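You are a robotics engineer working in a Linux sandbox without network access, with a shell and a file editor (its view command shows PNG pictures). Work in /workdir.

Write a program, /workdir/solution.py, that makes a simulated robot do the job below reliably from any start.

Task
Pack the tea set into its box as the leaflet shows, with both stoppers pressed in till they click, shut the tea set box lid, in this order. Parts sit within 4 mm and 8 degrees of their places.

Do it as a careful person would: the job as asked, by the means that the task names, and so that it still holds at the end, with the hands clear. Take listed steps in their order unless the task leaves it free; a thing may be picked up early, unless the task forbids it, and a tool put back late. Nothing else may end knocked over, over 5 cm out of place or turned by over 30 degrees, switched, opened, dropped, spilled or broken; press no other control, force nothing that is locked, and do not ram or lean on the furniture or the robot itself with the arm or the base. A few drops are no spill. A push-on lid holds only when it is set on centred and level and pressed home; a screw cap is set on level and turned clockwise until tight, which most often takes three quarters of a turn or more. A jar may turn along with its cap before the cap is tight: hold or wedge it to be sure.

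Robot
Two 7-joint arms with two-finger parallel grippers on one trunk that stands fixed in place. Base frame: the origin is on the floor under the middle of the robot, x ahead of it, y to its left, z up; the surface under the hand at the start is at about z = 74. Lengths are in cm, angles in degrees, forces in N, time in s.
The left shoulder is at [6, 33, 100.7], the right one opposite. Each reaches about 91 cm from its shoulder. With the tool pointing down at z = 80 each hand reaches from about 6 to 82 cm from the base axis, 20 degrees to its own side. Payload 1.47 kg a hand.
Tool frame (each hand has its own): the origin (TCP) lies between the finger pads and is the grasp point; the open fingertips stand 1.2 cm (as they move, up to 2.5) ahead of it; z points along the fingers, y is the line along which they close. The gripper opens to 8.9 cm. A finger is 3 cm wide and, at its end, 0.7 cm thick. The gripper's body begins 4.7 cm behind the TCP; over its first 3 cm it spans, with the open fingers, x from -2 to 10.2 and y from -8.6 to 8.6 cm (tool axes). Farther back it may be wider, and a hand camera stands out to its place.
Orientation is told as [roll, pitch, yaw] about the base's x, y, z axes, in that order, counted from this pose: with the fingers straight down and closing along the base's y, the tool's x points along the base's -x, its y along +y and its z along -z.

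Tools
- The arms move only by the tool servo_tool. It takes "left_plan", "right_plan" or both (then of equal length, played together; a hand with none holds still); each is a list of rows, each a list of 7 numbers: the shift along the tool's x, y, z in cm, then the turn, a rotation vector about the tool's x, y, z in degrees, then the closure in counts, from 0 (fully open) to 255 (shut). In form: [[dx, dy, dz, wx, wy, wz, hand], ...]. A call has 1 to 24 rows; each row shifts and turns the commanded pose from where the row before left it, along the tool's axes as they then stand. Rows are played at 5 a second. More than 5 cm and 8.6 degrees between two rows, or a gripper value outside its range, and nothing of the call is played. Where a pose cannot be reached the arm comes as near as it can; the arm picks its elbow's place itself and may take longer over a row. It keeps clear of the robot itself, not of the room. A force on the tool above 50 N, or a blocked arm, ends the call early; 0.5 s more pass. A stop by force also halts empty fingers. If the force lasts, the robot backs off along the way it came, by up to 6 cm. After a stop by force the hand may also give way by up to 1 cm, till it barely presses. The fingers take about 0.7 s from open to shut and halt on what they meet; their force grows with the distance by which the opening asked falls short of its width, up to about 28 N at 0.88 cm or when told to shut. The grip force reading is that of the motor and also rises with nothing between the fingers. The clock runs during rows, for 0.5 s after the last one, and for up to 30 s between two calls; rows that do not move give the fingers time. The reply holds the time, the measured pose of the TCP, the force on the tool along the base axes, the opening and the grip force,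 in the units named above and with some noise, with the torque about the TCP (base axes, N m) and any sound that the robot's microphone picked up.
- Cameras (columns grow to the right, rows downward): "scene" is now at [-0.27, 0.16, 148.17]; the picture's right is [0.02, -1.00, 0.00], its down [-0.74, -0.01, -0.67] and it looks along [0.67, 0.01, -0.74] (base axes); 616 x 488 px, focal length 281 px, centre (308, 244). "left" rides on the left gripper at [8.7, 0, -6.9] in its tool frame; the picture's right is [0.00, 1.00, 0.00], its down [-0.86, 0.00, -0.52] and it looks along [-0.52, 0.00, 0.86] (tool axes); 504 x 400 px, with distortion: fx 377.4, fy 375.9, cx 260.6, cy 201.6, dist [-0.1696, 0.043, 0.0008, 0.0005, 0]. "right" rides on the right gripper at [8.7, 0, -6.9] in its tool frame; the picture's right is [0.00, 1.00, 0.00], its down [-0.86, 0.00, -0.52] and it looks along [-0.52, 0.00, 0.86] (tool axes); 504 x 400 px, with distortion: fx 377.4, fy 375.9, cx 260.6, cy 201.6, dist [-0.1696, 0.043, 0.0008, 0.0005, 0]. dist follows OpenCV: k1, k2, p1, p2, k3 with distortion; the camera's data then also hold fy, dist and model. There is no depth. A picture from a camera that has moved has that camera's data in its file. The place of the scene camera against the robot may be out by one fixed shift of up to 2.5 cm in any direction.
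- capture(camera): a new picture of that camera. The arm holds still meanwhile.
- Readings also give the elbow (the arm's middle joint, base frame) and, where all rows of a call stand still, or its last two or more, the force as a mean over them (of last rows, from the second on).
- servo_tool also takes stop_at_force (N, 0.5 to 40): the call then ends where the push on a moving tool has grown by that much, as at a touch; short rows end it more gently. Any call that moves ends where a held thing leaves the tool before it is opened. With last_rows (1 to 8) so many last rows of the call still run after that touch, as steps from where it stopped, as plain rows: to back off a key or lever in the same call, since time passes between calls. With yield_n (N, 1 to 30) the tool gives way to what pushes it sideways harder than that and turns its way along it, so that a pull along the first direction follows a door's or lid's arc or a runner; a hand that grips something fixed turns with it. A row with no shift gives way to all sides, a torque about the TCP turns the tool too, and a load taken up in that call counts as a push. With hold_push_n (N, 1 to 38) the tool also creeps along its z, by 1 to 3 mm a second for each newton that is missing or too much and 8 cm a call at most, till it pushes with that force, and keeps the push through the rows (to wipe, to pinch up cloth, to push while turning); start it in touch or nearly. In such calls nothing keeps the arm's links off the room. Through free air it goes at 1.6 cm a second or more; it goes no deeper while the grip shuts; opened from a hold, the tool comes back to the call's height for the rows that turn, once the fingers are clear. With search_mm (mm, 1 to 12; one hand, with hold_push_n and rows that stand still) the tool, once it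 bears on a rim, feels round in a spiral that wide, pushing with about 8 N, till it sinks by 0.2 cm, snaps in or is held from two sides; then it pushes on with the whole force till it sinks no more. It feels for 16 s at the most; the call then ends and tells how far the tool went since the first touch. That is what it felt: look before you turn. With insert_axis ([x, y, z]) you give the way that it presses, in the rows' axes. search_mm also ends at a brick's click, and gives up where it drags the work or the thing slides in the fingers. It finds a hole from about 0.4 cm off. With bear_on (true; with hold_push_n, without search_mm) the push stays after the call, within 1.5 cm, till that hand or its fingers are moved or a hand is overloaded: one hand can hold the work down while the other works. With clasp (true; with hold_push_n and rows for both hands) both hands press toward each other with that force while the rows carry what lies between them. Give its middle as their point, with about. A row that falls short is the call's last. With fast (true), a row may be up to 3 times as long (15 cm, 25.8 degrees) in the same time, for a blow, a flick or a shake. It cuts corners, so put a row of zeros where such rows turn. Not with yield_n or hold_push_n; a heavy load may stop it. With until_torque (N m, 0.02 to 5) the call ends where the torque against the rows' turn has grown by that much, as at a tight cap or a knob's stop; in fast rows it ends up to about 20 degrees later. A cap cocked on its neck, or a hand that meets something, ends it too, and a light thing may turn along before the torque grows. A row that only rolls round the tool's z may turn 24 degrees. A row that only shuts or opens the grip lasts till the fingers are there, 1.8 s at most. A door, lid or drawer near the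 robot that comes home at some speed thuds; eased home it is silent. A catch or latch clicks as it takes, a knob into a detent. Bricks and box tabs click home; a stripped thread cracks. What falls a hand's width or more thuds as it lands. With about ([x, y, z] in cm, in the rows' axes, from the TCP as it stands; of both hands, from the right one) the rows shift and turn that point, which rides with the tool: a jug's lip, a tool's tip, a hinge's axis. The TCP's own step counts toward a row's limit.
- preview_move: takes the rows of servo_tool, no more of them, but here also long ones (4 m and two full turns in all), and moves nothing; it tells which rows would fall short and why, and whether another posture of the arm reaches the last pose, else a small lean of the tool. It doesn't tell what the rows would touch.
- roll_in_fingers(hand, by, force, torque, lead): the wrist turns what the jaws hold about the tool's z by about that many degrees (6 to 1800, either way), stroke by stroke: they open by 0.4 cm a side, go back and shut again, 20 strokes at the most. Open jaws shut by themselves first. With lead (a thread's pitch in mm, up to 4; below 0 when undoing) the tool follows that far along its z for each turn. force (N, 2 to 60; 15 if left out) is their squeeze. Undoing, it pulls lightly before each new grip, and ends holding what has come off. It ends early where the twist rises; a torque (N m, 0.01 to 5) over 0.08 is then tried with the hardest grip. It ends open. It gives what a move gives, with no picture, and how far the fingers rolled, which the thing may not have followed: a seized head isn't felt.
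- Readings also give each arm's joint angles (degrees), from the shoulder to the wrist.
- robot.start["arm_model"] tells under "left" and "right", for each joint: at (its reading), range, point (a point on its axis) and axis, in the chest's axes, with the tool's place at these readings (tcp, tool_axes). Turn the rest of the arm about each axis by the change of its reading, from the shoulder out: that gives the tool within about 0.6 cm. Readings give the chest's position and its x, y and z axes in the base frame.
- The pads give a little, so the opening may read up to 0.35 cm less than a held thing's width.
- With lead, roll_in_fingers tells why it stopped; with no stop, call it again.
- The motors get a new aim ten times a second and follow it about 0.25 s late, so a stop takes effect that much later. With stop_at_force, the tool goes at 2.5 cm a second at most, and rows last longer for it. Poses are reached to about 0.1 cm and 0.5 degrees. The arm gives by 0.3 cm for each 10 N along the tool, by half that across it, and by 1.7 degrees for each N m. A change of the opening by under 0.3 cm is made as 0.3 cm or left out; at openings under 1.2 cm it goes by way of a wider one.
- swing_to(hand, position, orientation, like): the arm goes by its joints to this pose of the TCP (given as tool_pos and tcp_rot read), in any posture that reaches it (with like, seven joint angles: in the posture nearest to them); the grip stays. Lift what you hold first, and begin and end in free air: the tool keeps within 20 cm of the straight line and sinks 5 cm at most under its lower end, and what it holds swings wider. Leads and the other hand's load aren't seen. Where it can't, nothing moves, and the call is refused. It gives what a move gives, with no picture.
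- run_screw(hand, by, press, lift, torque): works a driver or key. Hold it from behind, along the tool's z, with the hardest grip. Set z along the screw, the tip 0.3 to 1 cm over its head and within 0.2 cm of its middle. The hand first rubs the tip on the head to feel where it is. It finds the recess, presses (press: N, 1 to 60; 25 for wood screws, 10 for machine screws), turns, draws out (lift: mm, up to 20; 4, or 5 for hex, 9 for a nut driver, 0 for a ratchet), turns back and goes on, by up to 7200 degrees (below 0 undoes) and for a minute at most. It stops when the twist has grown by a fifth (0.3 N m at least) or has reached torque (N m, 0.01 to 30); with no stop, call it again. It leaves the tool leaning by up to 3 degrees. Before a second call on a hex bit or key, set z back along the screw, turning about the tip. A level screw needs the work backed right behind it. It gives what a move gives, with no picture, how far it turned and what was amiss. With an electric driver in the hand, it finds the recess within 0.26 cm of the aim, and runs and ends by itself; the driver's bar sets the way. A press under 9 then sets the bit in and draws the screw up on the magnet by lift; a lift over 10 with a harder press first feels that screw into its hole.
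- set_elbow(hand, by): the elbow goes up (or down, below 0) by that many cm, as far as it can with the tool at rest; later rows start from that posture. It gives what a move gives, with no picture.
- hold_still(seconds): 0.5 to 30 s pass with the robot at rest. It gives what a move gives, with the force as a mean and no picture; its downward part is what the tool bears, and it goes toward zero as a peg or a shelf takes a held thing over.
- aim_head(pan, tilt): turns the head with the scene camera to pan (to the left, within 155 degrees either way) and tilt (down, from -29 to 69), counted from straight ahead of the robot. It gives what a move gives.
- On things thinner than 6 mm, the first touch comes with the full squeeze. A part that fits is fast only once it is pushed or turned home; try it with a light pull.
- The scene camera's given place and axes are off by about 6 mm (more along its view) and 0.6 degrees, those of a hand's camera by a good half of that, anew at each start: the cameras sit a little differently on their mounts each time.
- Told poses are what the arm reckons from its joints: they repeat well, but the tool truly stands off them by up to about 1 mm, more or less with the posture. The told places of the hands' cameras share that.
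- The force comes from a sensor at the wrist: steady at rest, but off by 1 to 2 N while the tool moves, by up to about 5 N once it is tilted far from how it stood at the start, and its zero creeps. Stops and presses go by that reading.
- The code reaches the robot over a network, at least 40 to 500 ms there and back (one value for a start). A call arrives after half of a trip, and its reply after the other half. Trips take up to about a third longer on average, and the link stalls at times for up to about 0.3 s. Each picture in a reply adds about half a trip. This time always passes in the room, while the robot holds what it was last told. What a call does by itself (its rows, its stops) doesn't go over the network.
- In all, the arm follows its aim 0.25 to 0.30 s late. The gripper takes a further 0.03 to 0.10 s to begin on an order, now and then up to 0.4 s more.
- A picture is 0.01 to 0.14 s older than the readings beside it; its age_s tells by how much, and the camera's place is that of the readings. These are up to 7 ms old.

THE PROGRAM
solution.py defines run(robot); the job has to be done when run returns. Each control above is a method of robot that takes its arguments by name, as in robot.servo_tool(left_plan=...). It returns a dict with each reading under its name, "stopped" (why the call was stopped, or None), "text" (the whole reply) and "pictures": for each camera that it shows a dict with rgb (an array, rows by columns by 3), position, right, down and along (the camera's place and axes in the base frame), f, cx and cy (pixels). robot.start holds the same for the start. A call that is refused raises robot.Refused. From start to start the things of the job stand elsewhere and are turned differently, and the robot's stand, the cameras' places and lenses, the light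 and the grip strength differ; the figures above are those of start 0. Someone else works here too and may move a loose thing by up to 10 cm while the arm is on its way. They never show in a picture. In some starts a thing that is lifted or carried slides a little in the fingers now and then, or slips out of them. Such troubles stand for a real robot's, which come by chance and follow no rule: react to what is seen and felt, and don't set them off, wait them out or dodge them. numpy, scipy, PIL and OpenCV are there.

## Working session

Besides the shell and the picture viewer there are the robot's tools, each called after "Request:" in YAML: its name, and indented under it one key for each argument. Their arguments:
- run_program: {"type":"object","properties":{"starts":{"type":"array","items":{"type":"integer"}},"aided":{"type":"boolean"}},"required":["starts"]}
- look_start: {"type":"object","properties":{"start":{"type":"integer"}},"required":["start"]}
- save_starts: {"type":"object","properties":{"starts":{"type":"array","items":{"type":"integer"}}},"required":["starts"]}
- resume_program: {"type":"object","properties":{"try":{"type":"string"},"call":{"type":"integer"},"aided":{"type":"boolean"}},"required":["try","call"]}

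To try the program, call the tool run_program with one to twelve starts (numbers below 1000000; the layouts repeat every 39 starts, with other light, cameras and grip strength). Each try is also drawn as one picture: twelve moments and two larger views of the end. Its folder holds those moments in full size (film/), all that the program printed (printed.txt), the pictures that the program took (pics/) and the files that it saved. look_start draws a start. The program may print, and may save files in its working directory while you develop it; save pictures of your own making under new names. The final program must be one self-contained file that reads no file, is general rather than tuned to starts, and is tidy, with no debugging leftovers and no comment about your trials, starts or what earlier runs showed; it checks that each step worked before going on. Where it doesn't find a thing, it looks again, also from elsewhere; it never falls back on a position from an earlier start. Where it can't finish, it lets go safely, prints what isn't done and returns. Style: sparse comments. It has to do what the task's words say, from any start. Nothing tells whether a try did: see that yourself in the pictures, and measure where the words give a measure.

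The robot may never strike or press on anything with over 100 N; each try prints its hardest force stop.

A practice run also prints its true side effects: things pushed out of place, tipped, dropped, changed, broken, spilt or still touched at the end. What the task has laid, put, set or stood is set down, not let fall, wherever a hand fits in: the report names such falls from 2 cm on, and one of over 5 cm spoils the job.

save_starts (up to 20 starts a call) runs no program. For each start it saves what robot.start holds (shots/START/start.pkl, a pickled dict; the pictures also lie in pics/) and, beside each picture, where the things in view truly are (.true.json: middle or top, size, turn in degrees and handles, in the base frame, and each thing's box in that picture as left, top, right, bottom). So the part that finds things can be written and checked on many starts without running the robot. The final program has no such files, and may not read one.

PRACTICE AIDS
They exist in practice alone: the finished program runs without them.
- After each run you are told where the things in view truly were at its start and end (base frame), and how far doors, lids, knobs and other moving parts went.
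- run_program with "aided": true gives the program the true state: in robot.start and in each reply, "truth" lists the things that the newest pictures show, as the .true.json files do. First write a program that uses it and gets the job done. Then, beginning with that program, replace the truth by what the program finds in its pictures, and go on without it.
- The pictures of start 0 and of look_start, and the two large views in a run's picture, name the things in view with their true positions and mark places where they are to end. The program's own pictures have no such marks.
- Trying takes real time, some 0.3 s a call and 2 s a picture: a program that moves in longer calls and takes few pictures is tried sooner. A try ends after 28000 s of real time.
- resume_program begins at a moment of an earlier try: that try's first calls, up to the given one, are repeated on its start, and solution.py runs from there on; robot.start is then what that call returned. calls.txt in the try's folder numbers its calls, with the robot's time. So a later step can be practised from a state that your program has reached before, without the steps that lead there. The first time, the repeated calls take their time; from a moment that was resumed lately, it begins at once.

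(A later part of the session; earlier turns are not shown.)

```bash
cd /workdir; sed -n 1,150p src/e_world.py; sed -n 168,200p src/e_world.py
```

```text
# ---------------------------------------------------------------- what is known of the table

def within(point, parts):
    return any(norm((point - top)[:2]) < r + 0.7 for part in parts for top, r in part.columns())


class World:
    SHAPE = (100, 150)
    CORNER = np.array([15, -75])

    def __init__(self):
        self.box, self.angle, self.parts = frame(), LID_OPEN, []
        self.rest = LID_OPEN    # the angle of the open lid, less if it leans on something
        self.standing, self.room = [], []
        self.in_doubt, self.checked = False, False      # whether the head has to look at the box, or just has
        self.mirages = []       # (kind, place) where the fingers found nothing
        self.cells = grid(*map(np.arange, self.SHAPE), [TABLE]) + [*self.CORNER, 0]
        self.seen = np.zeros(len(self.cells))       # how often each cell was seen, -1 where a part has gone
        self.bare = np.zeros(len(self.cells), bool)
        self.clutter = np.full(self.SHAPE, 99.0)

    def furnish(self, scene):
        self.front, self.left = find_table(scene, self.box)
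        back = self.front + TABLE_DEPTH
        self.leaflet = find_leaflet(scene, self.box, back)
        # The strip beyond the leaflet, where other leaflets stand, is kept clear as well.
        along = (-22, 90) if self.leaflet[1, 3] < self.box[1, 3] else (-90, 22)
        self.standing = [cuboid(self.leaflet @ frame(LEAFLET[0] * [0, 1, 0], (-30, 0, 0)), along, (-0.7, 20), (0, 31.5))]
        self.room = [cuboid(frame(), (self.front, back), (-150, self.left), (0, TABLE)),
                     cuboid(frame(), (back - 1, 200), (-200, 200), (0, 250))]

    def solids(self):
        return box_solids(self.box, self.angle) + self.standing

    def on_table(self, points, margin=0.0):
        """Whether points lie on the open table, off the box and the leaflet."""
        local, behind = apply(inverse(self.box), points), apply(inverse(self.leaflet), points)
        return ((points[..., 0] > self.front + margin) & (points[..., 0] < self.front + TABLE_DEPTH - 4)
                & (points[..., 1] < self.left - margin) & (points[..., 1] > self.box[1, 3] - 62)
                & ((np.abs(local[..., 0]) > HALF_X + margin) | (np.abs(local[..., 1]) > HALF_Y + margin))
                & ((np.abs(behind[..., 0]) > 21) | (behind[..., 1] < -9 - margin)))

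    def hidden_by_lid(self):
        """Whether there is table behind the lid that no picture has shown well."""
        x, y, _ = apply(inverse(self.box), self.cells[(self.seen < 1) & self.on_table(self.cells, 2)]).T
        return np.count_nonzero((np.abs(x) < HALF_X) & (y > 0) & (y < HALF_Y + 22)) > 6

    def under_lid(self, part):
        """Whether the part stands so close behind the hinge that the open lid would rest on it."""
        return any(abs(x) < HALF_X + r and 0 < y - HALF_Y < r + 3.8 + z / 3 and z > 2
                   for top, r in part.columns() for x, y, z in [apply(inverse(self.box), top)])

    def in_box(self, point):
        return bool((np.abs(apply(inverse(self.box), point)[:2]) < [HALF_X, HALF_Y]).all())

    def loose(self, kind=None):
        return [part for part in self.parts if part.seat is None and kind in (None, part.kind)]

    def filling(self, seat):
        return next((part for part in self.parts if part.seat is seat), None)

    def empty_seats(self):
        return [seat for seat in SEATS if not self.filling(seat)]

    def ready_for(self, seat):
        return all(empty.kind is not seat.host for empty in self.empty_seats())

    def missing(self):
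        return Counter(seat.kind for seat in SEATS) - Counter(part.kind for part in self.parts if part.sure)

    def seat_pose(self, seat):
        host = next((s for s in SEATS if s.kind is seat.host), None)
        return (self.seat_pose(host) if host else self.box) @ frame(seat.at)

    def set_box(self, box):
        for part in self.parts:
            if part.seat:
                part.pose = box @ inverse(self.box) @ part.pose
        self.box = box

    def gaps(self, centres, radii, others, ignore=None):
        """For each set of balls, its least distance from anything in the room."""
        rim = [cuboid(self.box, x, y, (0, RIM)) for x, y in (
            ((-HALF_X, HALF_X), (-HALF_Y, 0.4 - HALF_Y)), ((-HALF_X, 0.4 - HALF_X), (-HALF_Y, HALF_Y)),
            ((HALF_X - 0.4, HALF_X), (-HALF_Y, HALF_Y)))]
        foam = cuboid(self.box, (-HALF_X, HALF_X), (-HALF_Y, HALF_Y), (0, FOAM))
        gap = np.full(centres.shape[:-1], np.inf)
        for planes in self.solids()[1:] + self.room + rim + [foam]:
            d = np.maximum(centres @ planes[:, :3].T - planes[:, 3], 0)
            gap = np.minimum(gap, np.einsum('...i,...i', d, d))
        gap = np.sqrt(gap)
        low = centres[..., 2] - radii < TABLE + 15
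        points = centres[low]
        index = np.clip((points[:, :2] - self.CORNER).round().astype(int), 0, np.subtract(self.SHAPE, 1))
        near = np.hypot(self.clutter[tuple(index.T)], np.maximum(points[:, 2] - TABLE - 4.6, 0))
        for part in self.parts:
            for top, r in part.columns() if part is not ignore else ():
                d = points - top
                near = np.minimum(near, np.hypot(np.maximum(np.hypot(d[:, 0], d[:, 1]) - r, 0), np.maximum(d[:, 2], 0)))
        gap[low] = np.minimum(gap[low], near)
        lower, upper = centres.min((0, 1)), centres.max((0, 1))
        for ball in others[norm(others[:, :3] - np.clip(others[:, :3], lower, upper)) < others[:, 3] + 10]:
            d = centres - ball[:3]
            gap = np.minimum(gap, np.sqrt(np.einsum('...i,...i', d, d)) - ball[3])
        return (gap - radii).min(-1)

    def in_view(self, view, cells):
        """Whether a part at each of these places would show well."""
        shown = view.depth(cells) < 48
        for offset in circle(2.2, 1.5, 4):
            shown[shown] = view.shows(cells[shown] + offset)
        return shown

    def note(self, view):
        """Enter what a picture shows: the parts on the table, and where it is bare."""
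        guesses = [(kind, pose) for kind, pose in blobs(view) if self.on_table(pose[:3, 3]) and view.depth(pose[:3, 3]) < 50]
        expected = [part for part in self.loose()
                    if self.on_table(part.at) and not part.toppled and self.in_view(view, part.at[None])[0]]
        sightings = [one for one in judge(view, guesses + [(part.kind, part.pose) for part in expected])
                     if self.on_table(one.pose[:3, 3], 0.5)
                     and not within(one.pose[:3, 3], [part for part in self.parts if part.toppled])
                     and all(kind is not one.kind or norm(at - one.pose[:3, 3]) > 1.5 for kind, at in self.mirages)]
        found = []
        for group in detect(view, sightings):
            best = group[0]
            part = min((p for p in self.loose() if p not in found), key=lambda p: norm(p.at - best.pose[:3, 3]), default=None)
            if part is None or norm(part.at - best.pose[:3, 3]) > 2.5:
                if (best.shown < 0.85 and best.score < 0.7) or (best.score < 0.6 and not self.missing()[best.kind]):
                    continue
                part = Part(best.kind, best.pose)
                self.parts.append(part)
            self.update(part, view, group)
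            found.append(part)
        self.seen = np.where(self.in_view(view, self.cells), np.maximum(self.seen, 0) + 1, self.seen)
        for part in expected:
            if part not in found:
                part.trust -= 0.25
                gone = view.scale(part.at) > 0.4 * part.weight and likeness(view, part.kind, part.pose)[0] < 0.12
                if gone or part.trust < 0:
                    self.forget(part, 14 if part.sure else 0)
        self.bare |= view.shows(self.cells) & (norm(view.sample(view.project(self.cells))[:, :2]) < 0.09)
        for part in self.loose():
            for top, r in part.columns():
                self.bare |= norm((self.cells - top)[:, :2]) < r + 1.5 + 0.5 * (top[2] - TABLE)
        taken = ndimage.binary_opening((self.on_table(self.cells, 1.5) & ~self.bare).reshape(self.SHAPE), np.ones((3, 3)))
        taken[0, 0] = True
        self.clutter = np.maximum(ndimage.distance_transform_edt(~taken) - 1, 0)


    def strays(self, views, kind):
        """Places where the pictures show the colour of this kind, but no known part."""
        points = [pose[:3, 3] for view in views for floor, there in ((TABLE, self.on_table), (TABLE + FOAM, self.in_box))
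                  for other, pose in blobs(view, floor)
                  if other.colour == kind.colour and there(pose[:3, 3]) and view.depth(pose[:3, 3]) < 50]
        return [point for point in points if not within(point, [part for part in self.parts if part.sure])]

    def forget(self, part, radius):
        """The part is not where it was: the table around has to be looked at again."""
        if part in self.parts:
            self.parts.remove(part)
        self.seen[norm((self.cells - part.at)[:, :2]) < radius] = -1

    def free_spots(self, part):
        """Places on the table with room for the part, the roomiest and nearest first."""
        free = self.bare & self.on_table(self.cells, 1) & (self.seen >= 1)
        for other in self.parts:
            for top, r in other.columns() if other is not part else ():
                free &= norm((self.cells - top)[:, :2]) > r
        local = apply(inverse(self.box), self.cells)
        free &= (np.abs(local[:, 0]) > HALF_X + 3) | (local[:, 1] < -HALF_Y - 3) | (local[:, 1] > 30)
        room = ndimage.distance_transform_edt(free.reshape(self.SHAPE)).ravel() - part.kind.extent
        cost = 0.25 * np.maximum(self.cells[:, 0] - 55, 0) + 0.03 * norm(self.cells - part.at) - np.minimum(room, 4)
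        spots = []
        for i in np.flatnonzero(room > 1.5)[np.argsort(cost[room > 1.5])]:
            if len(spots) < 14 and all(norm(self.cells[i] - spot) > 9 for spot in spots):
                spots.append(self.cells[i])
        return spots
```

```bash
cd /workdir/dev; sh tr.sh 048_start133 272 298 170 | grep -v "travel>go\|park>go\|settle"; echo; sh tr.sh 048_start137 245 275 170 | grep -v "travel>go\|park>go\|settle"; grep -h "sits_well ('scoop'" ../runs/04[78]*/trace.txt | cut -c1-150
```

```text
272 462 r put>feel_down>line 5 [48.69 -1.15 80.41] [-0.2 11.8 89.9] F [-0.3 -0.1 0.4] o 2.99 23.5 
 ## feel_down (None, (-0.02))
273 463 r put>press_home>line 2 [48.69 -1.15 80.21] [-0.2 11.7 89.9] F [-0.3 -0.1 -0.3] o 2.99 24.0 
274 464 r release>let_go>grip 1 [48.69 -1.15 80.22] [-0.2 11.7 89.9] F [-0.3 -0.1 -0.1] o 4.21 0.0 
275 466 r release>let_go>line 5 [48.69 -1.18 84.21] [-0.2 11.7 89.9] F [-0.4 -0.1 0.4] o 4.21 0.0 
276 PIC 58 right sits_well>look>look
 measure scoop agree 0.98 d [0.1 -0.03 0.] rot [-0.13 0.32 0.01]
279 PIC 59 right close_up>look>look
 measure scoop agree 0.97 d [0.04 -0.06 0.04] rot [-1.54 0.18 -0.05]
 ## sits_well ('scoop', False, ([0.04, -0.06, 0.04, -1.54, 0.18, -0.05]), ('true', [0.1, -0.0, -0.13], 'yaw', 0, 'tilt', 0, 'box', [0.04, -0.08]))
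!! Setback: the scoop does not sit well
282 PIC 60 right reach_for>look>look
 measure scoop agree 1.00 d [0. -0.01 0.] rot [0.18 -0.04 -0.01]
 ## reach_for ('scoop', ([48.6 , -1.46, 76.92]), -90, 'right', ([48.63, -1.64, 80.44, 90.09, 24.]), ([48.66, -1.6 , 80.4 , 90.14, 24.]), (0.0), ('true', [0.13, 0.09, -0.1
283 477 r take>align>line 5 [48.62 -1.72 83.48] [0.1 23.9 -89.9] F [-0.5 -0.3 -0.3] o 4.21 0.1 
284 480 r pack>take>line 8 [48.61 -1.74 80.46] [0. 23.8 -89.9] F [0. -0.2 0.2] o 4.21 0.1 
285 481 r pack>take>grip 1 [48.61 -1.73 80.49] [0.1 23.8 -89.9] F [-0.1 -0.2 0.5] o 2.99 24.6 
286 482 r pack>take>line 5 [48.57 -1.69 84.43] [0. 23.8 -89.9] F [0. -0.4 -0.4] o 2.99 25.5 
287 484 r carry>go>swing 0 [48.66 -1.7 84.43] [0. 23.8 -89.9] F [0.3 -0.2 -0.5] o 2.99 24.5 
288 PIC 61 right sight_load>look>look
 sight_load scoop agree 0.87 d [-0. 0.1 -0.07] rot [-0.02 -0.24 0.]
 <genexpr> scoop agree 0.86 d [-0. 0.03 -0.] rot [-0. 0.37 1.12]
 <genexpr> scoop agree 0.93 d [0. -0. -0.02] rot [-0. 0.01 0.22]
289 485 r put>align>line 4 [48.67 -1.9 81.5] [0.1 23.9 -90.9] F [-0.1 0. -0.2] o 2.99 24.7 
290 487 r put>feel_down>line 5 [48.72 -1.81 80.78] [0.1 23.8 -90.8] F [-0.1 0.1 1.] o 2.99 25.2 STOP row 5 (right hand): the force on the tool changed by as much as was a
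291 488 r put>feel_down>line 2 [48.73 -1.81 80.77] [0.1 23.8 -90.8] F [-1.3 -0.6 4.] o 2.99 25.0 
 ## feel_down (([-0.99, 0.12, 0.]), (0.12))
292 490 r pack>put>line 5 [48.67 -1.77 84.41] [0.1 23.9 -90.9] F [-0.1 -0.2 -0.2] o 2.99 24.5 
293 PIC 62 right sight_load>look>look
 sight_load scoop agree 0.67 d [-0.01 0.02 -0.08] rot [-0. 1.52 -0.]
 <genexpr> scoop agree 0.79 d [-0. 0.02 -0.] rot [-0. 2.45 -0.02]
 <genexpr> scoop agree 0.83 d [-0. 0.05 -0.01] rot [0. 0.44 -0.79]
294 492 r put>align>line 4 [48.56 -1.8 81.52] [0. 26.2 -90.8] F [-0.3 -0.3 -0.2] o 2.99 24.6 
295 494 r put>feel_down>line 5 [48.56 -1.8 80.59] [0. 26.2 -90.8] F [-0.4 -0.9 0.1] o 2.99 24.8 
 ## feel_down (None, (-0.06))
296 495 r put>press_home>line 2 [48.57 -1.8 80.54] [0.1 26.2 -90.8] F [-0.2 -0.4 0.4] o 2.99 25.2 STOP row 2 (right hand): the force on the tool changed by as much as was
297 496 r release>let_go>grip 1 [48.55 -1.8 80.53] [0.1 26.2 -90.8] F [-0.3 -0.4 0.4] o 4.21 0.0 
298 498 r release>let_go>line 5 [48.5 -1.81 84.54] [0.1 26.2 -90.8] F [-0.3 -0.4 -0.1] o 4.21 0.0 

245 432 r put>feel_down>line 5 [55.33 7.57 80.63] [0.1 23.9 -174.4] F [0.7 -0.4 -0.2] o 2.99 23.7 
 ## feel_down (None, (0.03))
246 434 r put>press_home>line 2 [55.32 7.59 80.4] [0.1 23.8 -174.4] F [0.6 0. -0.4] o 2.99 23.7 
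247 435 r release>let_go>grip 1 [55.33 7.59 80.41] [0. 23.9 -174.4] F [0.6 0. -0.3] o 4.2 0.0 
248 436 r release>let_go>line 5 [55.34 7.64 84.42] [0. 23.9 -174.4] F [0.4 -0.1 -0.4] o 4.2 0.1 
249 PIC 52 right sits_well>look>look
 measure scoop agree 1.00 d [0.01 0.02 -0.01] rot [-0.05 -0.02 -0.07]
252 PIC 53 right close_up>look>look
 measure scoop agree 0.93 d [0.04 0.06 -0.02] rot [1.68 0.17 -0.04]
 ## sits_well ('scoop', False, ([0.04, 0.06, -0.02, 1.68, 0.17, -0.04]), ('true', [-0.02, 0.05, -0.07], 'yaw', 0, 'tilt', 0, 'box', [0.11, 0.03]))
!! Setback: the scoop does not sit well
257 PIC 54 left reach_for>look>look
 measure scoop agree 0.72 d [-0.2 0.05 0.] rot [-0.38 1.3 -0.43]
!! Setback: no grip for the scoop
259 PIC 55 left reach_for>look>look
 measure scoop agree 0.98 d [-0.01 0.09 -0.] rot [0.34 -0.62 0.58]
 ## reach_for ('scoop', ([55.66, 7.44, 76.8]), -174, 'left', ([55.24, 7.43, 80.48, 5.51, 12.]), ([55.22, 7.46, 80.53, 5.52, 12.]), 0, ('true', [0.03, -0.15, -0.04], 'yaw'
260 456 l take>align>line 3 [55.26 7.49 83.44] [-0.1 11.9 -174.8] F [-0.2 0.6 -0.4] o 4.2 0.1 
261 458 l pack>take>line 7 [55.22 7.4 80.45] [0. 11.9 -174.3] F [-0.2 0.9 -0.5] o 4.2 0.1 
262 459 l pack>take>grip 1 [55.23 7.4 80.48] [0. 12. -174.3] F [-0.1 0.9 -0.2] o 2.99 24.5 
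263 461 l pack>take>line 6 [55.26 7.43 84.46] [0. 11.9 -174.3] F [-0.5 0.6 -1.] o 2.99 24.2 
264 462 l carry>go>swing 0 [55.25 7.45 84.55] [0. 11.9 -174.3] F [-0.6 0.6 -0.7] o 2.99 24.1 
265 PIC 56 left sight_load>look>look
 sight_load scoop agree 0.87 d [-0.09 -0.01 -0.93] rot [-0.03 0.46 0.]
 <genexpr> scoop agree 0.81 d [-0.02 0.08 -0.03] rot [-0.01 0.23 -0.18]
 <genexpr> scoop agree 1.00 d [0. -0.02 -0.06] rot [-0.03 0.15 -0.1]
266 464 l put>align>line 3 [55.28 7.5 82.62] [0. 11.9 -174.3] F [-0.3 0.7 -0.4] o 2.99 24.1 
267 465 l put>feel_down>line 5 [55.27 7.49 81.71] [0. 11.9 -174.3] F [-0.4 0.7 -0.6] o 2.99 24.3 
 ## feel_down (None, (-0.01))
268 467 l put>press_home>line 2 [55.26 7.48 81.51] [0. 11.9 -174.3] F [-0.3 0.7 -0.6] o 2.99 24.3 
269 468 l release>let_go>grip 1 [55.26 7.48 81.51] [0. 11.9 -174.3] F [-0.4 0.8 -0.5] o 4.2 0.1 
270 470 l release>let_go>line 5 [55.3 7.46 85.5] [0. 11.9 -174.3] F [-0.4 0.4 -0.8] o 4.2 0.0 
271 PIC 57 left sits_well>look>look
 measure scoop agree 1.00 d [-0.05 0.08 -0.01] rot [-0.08 0.01 0.15]
274 PIC 58 left close_up>look>look
 measure scoop agree 1.00 d [-0.04 0.08 -0.07] rot [-0. 0.28 0.15]
 ## sits_well ('scoop', True, ([-0.04, 0.08, -0.07, -0. , 0.28, 0.15]), ('true', [-0.01, 0.15, -0.05], 'yaw', -1, 'tilt', 0, 'box', [0.07, 0.19]))
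  ## sits_well ('scoop', True, array([-0.02, -0.05,  0.04, -0.42, -0.74, -0.  ]), ('true', [0.02, 0.01, -0.11], 'yaw', 0, 'tilt', 0, 'box', [0.01, -0.
  ## sits_well ('scoop', True, array([ 0.12,  0.03,  0.03,  0.35,  0.12, -0.34]), ('true', [0.02, 0.01, -0.08], 'yaw', 0, 'tilt', 0, 'box', [-0.03, 0.
  ## sits_well ('scoop', True, array([ 0.03, -0.05, -0.04, -1.27,  0.15,  0.14]), ('true', [0.02, 0.01, -0.02], 'yaw', 1, 'tilt', 0, 'box', [0.01, -0.
  ## sits_well ('scoop', True, array([ 0.09,  0.  , -0.01,  0.24, -0.4 , -0.  ]), ('true', [-0.07, 0.01, -0.02], 'yaw', 0, 'tilt', 0, 'box', [-0.04, -
  ## sits_well ('scoop', True, array([-0.01,  0.04, -0.04,  1.14, -0.56, -0.19]), ('true', [0.1, 0.0, -0.07], 'yaw', 0, 'tilt', 0, 'box', [0.01, 0.17]
  ## sits_well ('scoop', True, array([0.09, 0.03, 0.  , 0.89, 0.5 , 0.3 ]), ('true', [-0.03, -0.01, -0.04], 'yaw', 0, 'tilt', 0, 'box', [0.02, -0.1]))
  ## sits_well ('scoop', True, array([ 0.04, -0.04, -0.04, -0.72, -0.03,  0.06]), ('true', [0.04, -0.07, -0.06], 'yaw', -1, 'tilt', 0, 'box', [-0.02, 
  ## sits_well ('scoop', True, array([ 0.01, -0.01, -0.01, -0.28, -0.39, -0.23]), ('true', [-0.03, -0.05, -0.06], 'yaw', 0, 'tilt', 0, 'box', [0.07, -
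  ## sits_well ('scoop', False, array([ 0.04, -0.06,  0.04, -1.54,  0.18, -0.05]), ('true', [0.1, -0.0, -0.13], 'yaw', 0, 'tilt', 0, 'box', [0.04, -0.
  ## sits_well ('scoop', True, array([ 0.09,  0.08, -0.28,  1.1 , -0.31, -0.04]), ('true', [-0.0, -0.1, -0.11], 'yaw', 0, 'tilt', 0, 'box', [-0.02, -0
  ## sits_well ('scoop', True, array([ 0.01,  0.08,  0.24, -0.71,  0.39, -0.16]), ('true', [0.02, 0.06, -0.08], 'yaw', -1, 'tilt', 0, 'box', [0.06, 0.
  ## sits_well ('scoop', True, array([-0.01,  0.01, -0.05, -0.03, -0.16, -0.13]), ('true', [-0.04, 0.08, -0.07], 'yaw', 0, 'tilt', 0, 'box', [-0.04, 0
  ## sits_well ('scoop', True, array([-0.01, -0.01, -0.08,  0.13,  0.21, -0.07]), ('true', [0.03, -0.06, -0.05], 'yaw', 0, 'tilt', 0, 'box', [0.01, -0
  ## sits_well ('scoop', False, array([ 0.04,  0.06, -0.02,  1.68,  0.17, -0.04]), ('true', [-0.02, 0.05, -0.07], 'yaw', 0, 'tilt', 0, 'box', [0.11, 0
  ## sits_well ('scoop', True, array([-0.04,  0.08, -0.07, -0.  ,  0.28,  0.15]), ('true', [-0.01, 0.15, -0.05], 'yaw', -1, 'tilt', 0, 'box', [0.07, 0
  ## sits_well ('scoop', True, array([-0.03, -0.04, -0.03, -1.13, -0.17,  0.7 ]), ('true', [-0.06, -0.02, -0.08], 'yaw', 0, 'tilt', 0, 'box', [-0.05, 
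  ## sits_well ('scoop', True, array([ 0.07, -0.03,  0.02, -0.44,  0.01, -0.15]), ('true', [-0.02, -0.11, -0.07], 'yaw', 0, 'tilt', 0, 'box', [-0.03, 
  ## sits_well ('scoop', True, array([-0.06,  0.05,  0.1 , -0.12,  1.11, -1.14]), ('true', [-0.01, -0.0, -0.04], 'yaw', 0, 'tilt', 0, 'box', [0.15, 0.
  ## sits_well ('scoop', True, array([-0.01,  0.01, -0.01,  0.78, -0.26, -0.15]), ('true', [0.0, -0.04, -0.04], 'yaw', 0, 'tilt', 0, 'box', [0.03, 0.0
```

```bash
cd /workdir/dev; ./py - <<'EOF'
from pics import *
P=pickle.load(open('/workdir/runs/048_start137/pics.pkl','rb'))
for i in (55,56,57):
    p=P[i]; print(i,[(t['centre'],t.get('tilt')) for t in p['truth'] if 'scoop' in t['name']],p['tool'][:3,3])
EOF
grep -h "sight_load" ../runs/04[4-8]*/trace.txt | grep agree | awk '{s=$0; gsub(/[][]/," ",s); n=split(s,a," "); for(i=1;i<=n;i++) if(a[i]=="d"){z=a[i+3];x=a[i+1]}; if (z>0.45||z<-0.45||x>0.45||x<-0.45) print}' | head -30
```

```text
55 [([55.6, 7.6, 77.5], 0)] [55.23  7.5  84.51]
56 [([55.6, 7.5, 81.6], 0)] [55.25  7.45 84.55]
57 [([55.6, 7.5, 77.5], 0)] [55.3   7.46 85.5 ]
    sight_load scoop agree 0.74 d [ 0.03  0.04 -0.52] rot [ 0.02  5.06 -0.  ]
    sight_load black stopper agree 0.83 d [-0.03  0.05 -0.54] rot [-0.34 -0.64 -0.  ]
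    sight_load scoop agree 0.87 d [-0.09 -0.01 -0.93] rot [-0.03  0.46  0.  ]
    sight_load scoop agree 0.88 d [ 0.15  0.05 -0.57] rot [-0.04  5.02  0.  ]
    sight_load scoop agree 0.86 d [-0.12 -0.09 -0.54] rot [0.07 6.25 0.  ]
```

```bash
cd /workdir/dev; cat > c26.py <<'EOF'
from ed import *
sub(G,'''            return (agree > 0.4 and norm(off[:3, 3]) < 0.38 and lean_of(off) < (1.5 if kind is SCOOP else 5)
                    and abs(wrap(yaw_of(off), kind.period or 1)) < (12 if kind is POT_LID else 5.5))
''','''            end_on_rim = kind is SCOOP and abs(off[2, 0]) > sin(1.7)
            return (agree > 0.4 and norm(off[:3, 3]) < 0.38 and lean_of(off) < 5 and not end_on_rim
                    and abs(wrap(yaw_of(off), kind.period or 1)) < (12 if kind is POT_LID else 5.5))
''')
sub(G,'''            elif self.press_home(arm, goal):
''','''            elif self.press_home(arm, shifted(goal, UP * min(way.put[2] + way.short - goal[2], 0))):
''')
sub(G,'''            if world.on_table(part.at):
                world.mirages += [(kind, part.at)] * (width < arm.opening + 0.2)
''','''            empty = width < arm.opening + 0.2
            if empty or world.on_table(part.at):
                world.mirages += [(kind, part.at)] * empty
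''')
sub(G,'''        points = np.reshape(world.strays(self.recent, kind), (-1, 3))
''','''        places = [world.seat_pose(seat)[:3, 3] for seat in world.empty_seats() if seat.kind is kind and world.ready_for(seat)]
        on_host = [place for place in places if place[2] > TABLE + RIM and norm((place - near)[:2]) < 5]
        points = np.reshape(world.strays(self.recent, kind) + 9 * on_host, (-1, 3))
''')
sub(G,'''                for place in (world.seat_pose(seat)[:3, 3] for seat in world.empty_seats() if seat.kind is kind):
''','''                for place in places:
''')
EOF
./py c26.py; cat > tany2.py <<'EOF'
from pics import *
import sys
K={k.name:k for k in KINDS}
def test(run,idx,kind):
    P=pics(run); w=World(); V=[]
    for i in idx:
        p=P[i]; w.box=p['box']; v=mkview(p); v.solids=box_solids(w.box,108); V.append(v)
    seat=[s for s in SEATS if s.kind is kind][0]; at=w.seat_pose(seat)[:3,3]
    pose,m=any_way_up(V,kind,at,False); print(run,idx,kind.name,'match %.2f'%m,'lean %.0f'%lean_of(pose),pose[:3,3]-at)
test('048_start141',(43,44,45),BLACK_STOPPER)
test('048_start141',(46,47,48),BLACK_STOPPER)
test('048_start141',(42,45,47),BLACK_STOPPER)
EOF
./py tany2.py; grep -n "PIC" ../runs/048_start141/trace.txt | sed -n 12,42p | cut -c1-70
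```

```text
048_start141 (43, 44, 45) black stopper match 0.93 lean 2 [-0.21 -0.24 -0.15]
048_start141 (46, 47, 48) black stopper match 0.92 lean 1 [-0.23 -0.21  0.13]
048_start141 (42, 45, 47) black stopper match 1.20 lean 2 [-0.21 -0.13  0.  ]
43:25 PIC 11 right attempt>survey>look>look
47:28 PIC 12 left attempt>survey>look>look
50:30 PIC 13 left attempt>survey>look>look
53:32 PIC 14 left attempt>survey>look>look
57:35 PIC 15 right attempt>survey>look>look
60:37 PIC 16 right attempt>survey>look>look
63:39 PIC 17 right attempt>survey>look>look
67:42 PIC 18 left attempt>survey>look>look
70:44 PIC 19 left attempt>survey>look>look
73:46 PIC 20 left attempt>survey>look>look
77:49 PIC 21 right attempt>survey>look>look
80:51 PIC 22 right attempt>survey>look>look
83:53 PIC 23 right attempt>survey>look>look
87:56 PIC 24 right pack>reach_for>look>look
95:62 PIC 25 right put>sight_load>look>look
106:68 PIC 26 right pack>sits_well>look>look
114:73 PIC 27 left pack>reach_for>look>look
123:80 PIC 28 left put>sight_load>look>look
134:86 PIC 29 left pack>sits_well>look>look
142:91 PIC 30 right pack>reach_for>look>look
150:97 PIC 31 right put>sight_load>look>look
161:103 PIC 32 right pack>sits_well>look>look
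166:106 PIC 33 right sits_well>close_up>look>look
175:111 PIC 34 left pack>reach_for>look>look
185:119 PIC 35 left put>sight_load>look>look
196:125 PIC 36 left pack>sits_well>look>look
201:128 PIC 37 left sits_well>close_up>look>look
210:133 PIC 38 right pack>reach_for>look>look
219:140 PIC 39 right put>sight_load>look>look
230:146 PIC 40 right pack>sits_well>look>look
238:151 PIC 41 left pack>reach_for>look>look
```

```bash
cd /workdir/dev; sed -i '/^test(/d' tany2.py; cat >> tany2.py <<'EOF'
test('048_start141',(29,36,37),BLACK_STOPPER)
test('048_start141',(29,),BLACK_STOPPER)
test('048_start141',(26,),WHITE_STOPPER)
test('048_start141',(32,33),STRAINER)
test('048_start141',(36,37),POT_LID)
EOF
./py tany2.py; cat resume.py; cat trace.py | head -90
```

```text
048_start141 (29, 36, 37) black stopper match 0.65 lean 8 [ 0.29 -0.23 -0.97]
048_start141 (29,) black stopper match 0.65 lean 9 [ 0.01 -0.12 -1.39]
048_start141 (26,) white stopper match 0.50 lean 18 [ 0.08 -0.55 -1.03]
048_start141 (32, 33) strainer match 0.42 lean 163 [ 0.63 -0.52  1.6 ]
048_start141 (36, 37) pot lid match 0.57 lean 7 [ 0.03 -0.06  0.35]
# resume.py RUN CALL [BODY.py]: solution.py that takes up the state of that moment
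from replay import *
import sys,base64,zlib
run_,call=sys.argv[1],int(sys.argv[2]);pk,P=state_at(run_,call);w=pk.world
s=int(run_.split('start')[1]);st=pickle.load(open(f'/workdir/shots/{s%39}/start.pkl','rb'))
last={h:[p for p in P if p['side']==h and (p['n']<=call or 'calibrate' not in p['who'])][-1] for h in SIDES}
last={h:([p for p in P if p['side']==h and p['eye'].any()] or [last[h]])[0] for h in SIDES}
p=[q for q in P if q['n']<=call][-1]
sc=next(q for q in (pics(os.environ['BASE']) if 'BASE' in os.environ else P) if q['side']=='scene');b=find_box(View(sc['pic'],np.median(View(sc['pic']).tone[...,:2],(0,1))))[0]
D=dict(model=st['arm_model'],world={k:getattr(w,k) for k in 'box angle standing room front left leaflet seen bare clutter'.split()},parts=p['parts'],
  arms={h:(last[h]['eye'],last[h]['balance']) for h in SIDES},head=P[min(11,len(P)-1)]['box'][:3,3]-b[:3,3])
text='''
import pickle, base64, zlib
_D = pickle.loads(zlib.decompress(base64.b64decode(%r)))
def _restore(pk):
    K = {k.name: k for k in KINDS}
    pk.world.__dict__.update(_D['world']); pk.head_error = _D['head']
    pk.world.parts = [Part(K[k], T, {K[k]: 100}, 1.0, 10, 1, None if i is None else SEATS[i]) for k, T, i in _D['parts']]
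    for a in pk.arms:
        a.eye, a.balance = _D['arms'][a.side]; a.wide_view = a.look(); a.opening = OPEN if a.read('opening') > 8.7 else float(a.read('opening'))
    pk.arms[0].wide_view.covered[:] = pk.arms[1].wide_view.covered[:] = _open_cover(pk.arms[0])
def _open_cover(a):
    v = a.wide_view.but(covered=0 * a.wide_view.covered); b = finger_balls(OPEN); v.cover_balls(apply(a.pose, b[:, :3]), b[:, 3] + 0.15); return v.covered
Packer.prepare = _restore
_run1 = run
def run(robot):
    robot.start.setdefault('arm_model', _D['model'])
    %s
'''%(base64.b64encode(zlib.compress(pickle.dumps(D))),'_run1(robot)' if len(sys.argv)<4 else 'pk = Packer(robot); pk.prepare(); body(pk, pk.world, robot)')
open('/workdir/solution.py','w').write(SRC+text+(open(sys.argv[3]).read() if len(sys.argv)>3 else '')+open('trace.py').read())


# ---- development tracing
import pickle, traceback, sys, time
_LOG, _PICS, _TXT = [], [], []
np.set_printoptions(precision=2, suppress=True, linewidth=200)
def _say(*a): _TXT.append(' '.join(str(x) for x in a))
def _elbow(h, out):
    a = copy.copy(next(a for a in _P.arms if a.side == h)); a.reading = out
    return np.round(out[h + '_elbow'] - a.chain.forward(a.chain.solve(a.state[None])[0])[2][0, 3]).astype(int)
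class _Robot:
    def __init__(s, r): s.r, s.start, s.Refused, s.n, s.clock, s.truth = r, r.start, r.Refused, 0, 0, []
    def __getattr__(s, name):
        def call(**k):
            out = getattr(s.r, name)(**k); s.n += 1; s.clock = out.get('clock', s.clock)
            who = [f.name for f in traceback.extract_stack()[:-1] if f.name not in ('w', '<module>', 'run', 'work', 'play', 'follow', '_run0') and 'solution' in f.filename][-4:]
            if len(_PICS) >= _LIMIT['pics']: raise _Abort
            if name == 'capture':
                p = dict(out['pictures'][k['camera']]); p['rgb'] = cv2.imencode('.png', p['rgb'])[1]
                arm = next((a for a in _P.arms if a.side == k['camera']), None); s.truth = out.get('truth', [])
                _PICS.append(dict(n=s.n, who=who, pic=p, side=k['camera'], truth=s.truth, tool=arm and arm.pose, opening=arm and float(arm.read('opening')), eye=arm and arm.eye.copy(), balance=arm and arm.balance.copy(),
                                  box=_P.world.box.copy(), angle=_P.world.angle, load=arm and arm.load and (arm.load.kind.name, arm.load.pose.copy()), parts=[(q.kind.name, q.pose.copy(), q.seat and SEATS.index(q.seat)) for q in _P.world.parts]))
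                _say(s.n, 'PIC', len(_PICS) - 1, k['camera'], '>'.join(who))
            else:
                h = k.get('hand') or ('left' if 'left_plan' in k else 'right')
                heard = [l for l in out['text'].splitlines() if l.startswith('heard')]
                _say(s.n, '%.0f' % s.clock, h[0], '>'.join(who), len(k.get(h + '_plan', [])), np.array(out[h + '_tool_pos']), np.array(out[h + '_tcp_rot']), 'F', np.array(out[h + '_wrist_force']), 'o', out[h + '_opening'], out[h + '_grip_force'], 'J', np.round(out[h + '_joint angles']).astype(int), 'M', np.array(out[h + '_moment']), *heard, (out['stopped'] or '')[:90])
            return out
        return call
def _wrap(name):
    f = globals()[name]
    def w(view, *a, **k):
        r = f(view, *a, **k)
        caller = sys._getframe(1).f_code.co_name
        if caller not in ('fit_part', 'judge', 'find_pockets', 'turn_of', 'any_way_up'):
            T0 = a[1] if name != 'find_pockets' else a[0]; B = k.get('axes', a[5] if len(a) > 5 else None); B = T0 if B is None else B
            _say('   ', caller, getattr(a[0], 'name', 'box'), 'agree %.2f' % r[1], 'd', twist(inverse(B) @ r[0] @ inverse(T0) @ B)[:3], 'rot', B[:3, :3].T @ Rotation.from_matrix(r[0][:3, :3] @ T0[:3, :3].T).as_rotvec(degrees=True))
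        return r
    globals()[name] = w
for _n in ('fit', 'fit_part', 'find_pockets'): _wrap(_n)
_judge = judge
def judge(view, guesses):
    o = _judge(view, guesses)
    if sys._getframe(1).f_code.co_name == 'inspect': _say('    judge', [(v.kind.name, round(float(v.score), 2), round(float(v.shown), 2), (v.pose - guesses[0][1])[:2, 3].round(2).tolist()) for v in o])
    return o
_print = print
class _Abort(BaseException): pass
_LIMIT = dict(pics=150, prints=10)
_NP = [0]
def print(*a):
    if sys.exc_info()[0] not in (None, Mishap): _say(traceback.format_exc()); _print('BUG', traceback.format_exc()[-250:])
    _say('!!', *a); _print('[%d]' % _P.robot.n, *a); _NP[0] += 1
    if _NP[0] == _LIMIT['prints']: _LIMIT['pics'] = 0; raise _Abort
def _true(part):
    tr = _P.robot.truth; box = [t for t in tr if t['name'] == 'tea set box']; key = part.kind.name.split()[-1]
    ts = [t for t in tr if t['name'].endswith(key)]
    if not ts: return None
    t = min(ts, key=lambda t: norm(np.array(t['centre']) - apply(part.pose, (0, 0, part.kind.height / 2))))
    ref = _P.world.seat_pose(part.seat) if part.seat else part.pose
    be = np.r_[np.array(box[0]['centre'][:2]) - _P.world.box[:2, 3], 0] if box else np.zeros(3)
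    d = (np.array(t['centre']) - be * bool(part.seat) - apply(ref, (-0.75 * (part.kind is POT), 0, part.kind.height / 2))) @ ref[:3, :3]
    return None if norm(d) > 3 else ('true', d.round(2).tolist(), 'yaw', round(wrap(t['yaw'] - yaw_of(ref), part.kind.period or 1e-9)), 'tilt', t.get('tilt'), 'box', be[:2].round(2).tolist())
def _meth(cls, name, show):
    f = getattr(cls, name)
    def w(self, *a, **k):
        r = f(self, *a, **k); _say('  ##', name, show(self, a, r)); return r
    setattr(cls, name, w)
_meth(Packer, 'calibrate', lambda s, a, r: (a[0].eye, a[0].balance, s.world.box[:3, 3], round(yaw_of(s.world.box), 2)))
_meth(World, 'note', lambda s, a, r: 'missing ' + ','.join(k.name for k in s.missing().elements()) + ' | extra ' + ','.join(k.name for k in (Counter(p.kind for p in s.parts) - Counter(q.kind for q in SEATS)).elements()))
_meth(Packer, 'reach_for', lambda s, a, r: (a[0].kind.name, a[0].at, round(yaw_of(a[0].pose)), r.arm.side, r.take, r.put, r.short, _true(a[0])))
_meth(Packer, 'feel_down', lambda s, a, r: (r, round(a[0].state[2] - a[1][2], 2)))
_meth(Packer, 'check_box', lambda s, a, r: (s.world.angle, s.world.box[:2, 3], yaw_of(s.world.box)))
_meth(Packer, 'seek', lambda s, a, r: (a[1].kind.name, a[1].at, [(t['name'], t['centre'], t.get('tilt')) for t in s.robot.truth if t.get('tilt', 0) > 3 or norm(np.array(t['centre'][:2]) - a[1].at[:2]) < 6]))
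_any = any_way_up
def any_way_up(views, kind, point, level):
    T, m = _any(views, kind, point, level); _say('  ## any_way_up', kind.name, level, 'match %.2f lean %.0f dir %.0f' % (m, lean_of(T), bearing(T[:3, 2])), apply(T, UP * kind.height / 2)); return T, m
_meth(Packer, 'sits_well', lambda s, a, r: (a[1].kind.name, bool(r), twist(inverse(s.world.seat_pose(a[1].seat)) @ a[1].pose), _true(a[1])))
_Packer = Packer
def Packer(robot):
    global _P
    _P = _Packer(robot); return _P
_run0 = run
def run(robot):
    t0 = time.process_time()
    try: _run0(_Robot(robot))
    except _Abort: _print('aborted')
    except Exception: _print(traceback.format_exc()[-350:]); _say(traceback.format_exc())
    finally:
        open('trace.txt', 'w').write('\n'.join(_TXT)); pickle.dump(_PICS, open('pics.pkl', 'wb'))
        np.savez_compressed('map.npz', seen=_P.world.seen, bare=_P.world.bare, clutter=_P.world.clutter)
```

```bash
cd /workdir/dev; sed -i '/^test(/d' tany2.py; cat >> tany2.py <<'EOF'
import re
for run in ('048_start134','048_start138','048_start140','047_start9'):
    txt=open('/workdir/runs/%s/trace.txt'%run).read().split('\n'); last=[]
    for l in txt:
        m=re.match(r'\d+ PIC (\d+) .*sits_well',l)
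        if m: last.append(int(m[1]))
        m=re.match(r"  ## sits_well \('([a-z ]+)'",l)
        if m:
            k=K[m[1]]
            if any(s.kind is k and s.host for s in SEATS): print('POS',end=' '); test(run,tuple(last),k)
            for s in SEATS:
                if s.host is k: print('neg',end=' '); test(run,tuple(last),s.kind)
            last=[]
EOF
./py tany2.py | sort -k1,1 -k4 | cut -c1-120
```

```text
POS 048_start134 (40, 41) pot lid match 0.71 lean 3 [ 0.02 -0.   -0.06]
POS 047_start9 (52, 53) pot lid match 0.90 lean 0 [ 0.04 -0.2  -0.06]
POS 048_start134 (34,) black stopper match 1.12 lean 1 [ 0.16  0.15 -0.15]
POS 048_start138 (37,) black stopper match 1.14 lean 1 [ 0.06  0.05 -0.24]
POS 048_start140 (44,) black stopper match 1.21 lean 1 [-0.05  0.01 -0.22]
POS 047_start9 (46,) black stopper match 1.22 lean 0 [-0.07  0.12 -0.28]
POS 048_start138 (43,) pot lid match 0.91 lean 7 [-0.1  -0.31  0.79]
POS 048_start140 (50,) pot lid match 0.98 lean 2 [ 0.13 -0.05  0.18]
POS 048_start138 (40,) strainer match 1.09 lean 0 [-0.04 -0.01 -0.02]
POS 048_start140 (47,) strainer match 1.15 lean 1 [ 0.02 -0.1  -0.02]
POS 047_start9 (49,) strainer match 1.20 lean 1 [ 0.   -0.11  0.03]
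POS 048_start134 (37,) strainer match 1.20 lean 1 [ 0.04 -0.1   0.08]
POS 047_start9 (43,) white stopper match 0.74 lean 85 [1.01 0.66 1.37]
POS 048_start134 (31,) white stopper match 0.78 lean 84 [ 0.54 -0.94  1.22]
POS 048_start138 (32,) white stopper match 1.00 lean 15 [-0.15 -0.   -0.2 ]
POS 048_start140 (41,) white stopper match 1.04 lean 14 [-0.25 -0.23 -0.29]
neg 048_start134 (24, 25) strainer match 0.38 lean 165 [-0.09  0.72  1.79]
neg 048_start138 (25, 26) strainer match 0.35 lean 171 [ 0.38 -0.71  2.02]
neg 048_start140 (34, 35) strainer match 0.38 lean 165 [-0.22 -0.82  1.72]
neg 048_start138 (22,) black stopper match 0.45 lean 45 [ 0.2   0.29 -0.33]
neg 048_start134 (21,) black stopper match 0.63 lean 156 [-0.46 -0.98  0.93]
neg 047_start9 (33,) black stopper match 0.64 lean 13 [-0.07 -0.47 -1.79]
neg 048_start140 (31,) black stopper match 0.76 lean 37 [ 0.52 -0.42 -0.08]
neg 048_start138 (29,) pot lid match 0.71 lean 6 [ 0.14 -0.32 -0.08]
neg 048_start134 (28,) pot lid match 0.76 lean 5 [-0.01 -0.01  0.08]
neg 048_start140 (38,) pot lid match 0.84 lean 18 [-0.74 -0.54 -0.57]
neg 047_start9 (40,) pot lid match 0.89 lean 11 [-0.49 -0.73 -0.82]
neg 047_start9 (37,) strainer match 0.53 lean 173 [0.18 0.17 1.63]
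neg 048_start138 (19,) white stopper match 0.39 lean 158 [-0.67  1.45  0.81]
neg 048_start134 (18,) white stopper match 0.40 lean 25 [ 0.04  0.49 -1.21]
neg 048_start140 (28,) white stopper match 0.41 lean 35 [ 0.37 -0.43 -0.01]
neg 047_start9 (30,) white stopper match 0.42 lean 37 [0.35 0.97 0.67]
```

```bash
cd /workdir/dev; cat > c27.py <<'EOF'
from ed import *
sub(G,'''        places = [world.seat_pose(seat)[:3, 3] for seat in world.empty_seats() if seat.kind is kind and world.ready_for(seat)]
        on_host = [place for place in places if place[2] > TABLE + RIM and norm((place - near)[:2]) < 5]
        points = np.reshape(world.strays(self.recent, kind) + 9 * on_host, (-1, 3))
''','''        points = np.reshape(world.strays(self.recent, kind), (-1, 3))
''')
sub(G,'''                for place in places:
''','''                for place in (world.seat_pose(seat)[:3, 3] for seat in world.empty_seats() if seat.kind is kind):
''')
sub(G,'''        self.examine(lost.kind, lost.at)
''','''        if not self.examine(lost.kind, lost.at) and (seat := self.seat_for(lost)) and seat.host:
            # On its host it is hard to tell from the host's neck, so the fingers will try there.
            if norm((world.seat_pose(seat)[:3, 3] - lost.at)[:2]) < 5:
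                world.parts.append(Part(lost.kind, world.seat_pose(seat), {lost.kind: 1e3}, 1.0))
''')
EOF
./py c27.py; ./py resume.py 048_start141 155; tail -c 600 ../solution.py | head -3; ls body* 2>/dev/null; sed -n 150,160p ../runs/048_start141/calls.txt
```

```text
z_compressed('map.npz', seen=_P.world.seen, bare=_P.world.bare, clutter=_P.world.clutter)
        _print('calls', _P.robot.n, 'pics', len(_PICS), 'cpu %.0f' % (time.process_time() - t0))
_fl = follow_lid
150 245.8 s swing_to
151 245.9 s capture
152 247.2 s servo_tool
153 249.4 s servo_tool
154 251.2 s servo_tool
155 252.8 s servo_tool
156 255.2 s swing_to
157 256.9 s servo_tool
158 262.5 s servo_tool
159 263.7 s servo_tool
160 264.9 s servo_tool
```

```bash
cd /workdir/dev; cat > /tmp/body.py <<'EOF'
def body(pk, w, robot):
    w.parts = [p for p in w.parts if p.kind is not BLACK_STOPPER]
    pk.attempt(pk.seek, pk.arms[0], Part(BLACK_STOPPER, frame([67.46, 15.34, 83.01])))
    seat = SEATS[5]
    pk.attempt(pk.fill, seat)
    print([s.kind.name for s in w.empty_seats()])
    # a false guess at the strainer's seat must end in a miss
    w.parts = [p for p in w.parts if p.kind is not STRAINER]
    pk.attempt(pk.seek, pk.arms[0], Part(STRAINER, frame([69, -4.5, 83.01])))
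    pk.attempt(pk.fill, SEATS[6])
    pk.attempt(pk.fill, SEATS[6])
    print([s.kind.name for s in w.empty_seats()])
EOF
./py resume.py 048_start141 156 /tmp/body.py
```

```text
(no output)
```

Request:
resume_program:
  try: "048_start141"
  call: 156
  aided: true

```text
start 141: the program ran to its end; ended at 345 s after 65 calls; force stops 0; side effects: none; picture: runs/049_start141/film.png
truly, at the start (base frame, cm): tea set box middle [62.7, 1.0, 75.8], turned -85.0 degrees; celadon pot middle [61.3, 31.9, 76.4], turned -39.0 degrees; celadon pot lid middle [41.8, 6.2, 75.4], turned 20.0 degrees; celadon pitcher middle [27.0, -11.7, 76.6], turned -51.0 degrees; celadon strainer middle [59.3, -27.3, 75.2], turned -121.0 degrees; small caddy middle [48.5, 33.5, 76.5], turned -21.0 degrees; small caddy middle [35.7, -30.8, 76.5], turned 80.0 degrees; celadon cup middle [37.4, 25.1, 75.5], turned 90.0 degrees; celadon cup middle [26.6, 25.4, 75.5], turned 81.0 degrees; celadon cup middle [26.1, 34.2, 75.5], turned -108.0 degrees; celadon cup middle [37.7, -19.0, 75.5], turned 162.0 degrees; celadon cup middle [25.3, -33.3, 75.5], turned 101.0 degrees; celadon cup middle [33.4, 1.1, 75.5], turned -112.0 degrees; clay tea pet middle [43.3, 13.6, 75.4], turned 96.0 degrees; clay lid rest middle [24.5, -1.6, 75.3], turned -79.0 degrees; bamboo scoop middle [55.8, -44.8, 74.7], turned -38.0 degrees
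truly, at the end (base frame, cm): tea set box middle [62.7, 1.0, 75.8], turned -85.0 degrees; celadon pot middle [68.3, 5.0, 77.2], turned -86.0 degrees; celadon pot lid middle [41.8, 6.2, 75.4], turned 20.0 degrees; celadon pitcher middle [69.2, -4.5, 77.4], turned -84.0 degrees; celadon strainer middle [69.3, -4.6, 80.2], turned -70.0 degrees; small caddy middle [67.3, 15.1, 77.3], turned -45.0 degrees; small caddy middle [69.8, -12.0, 77.3], turned 85.0 degrees; celadon cup middle [37.4, 25.1, 75.5], turned 90.0 degrees; celadon cup middle [26.6, 25.4, 75.5], turned 81.0 degrees; celadon cup middle [26.1, 34.2, 75.5], turned -108.0 degrees; celadon cup middle [37.7, -19.0, 75.5], turned 162.0 degrees; celadon cup middle [25.3, -33.3, 75.5], turned 101.0 degrees; celadon cup middle [33.4, 1.1, 75.5], turned -112.0 degrees; clay tea pet middle [43.3, 13.6, 75.4], turned 96.0 degrees; clay lid rest middle [24.5, -1.6, 75.3], turned -79.0 degrees; bamboo scoop middle [55.8, -44.8, 74.7], turned -38.0 degrees
[21] ['strainer', 'pot lid', 'lid rest', 'scoop', 'tea pet', 'cup', 'cup', 'cup', 'cup', 'cup', 'cup']
[34] Setback: the fingers missed the strainer
[65] ['pot lid', 'lid rest', 'scoop', 'tea pet', 'cup', 'cup', 'cup', 'cup', 'cup', 'cup']
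calls 65 pics 17 cpu 6
```

```bash
cd /workdir/dev; grep -c snap ../runs/049_start141/trace.txt; sh build.sh
```

```text
1
```

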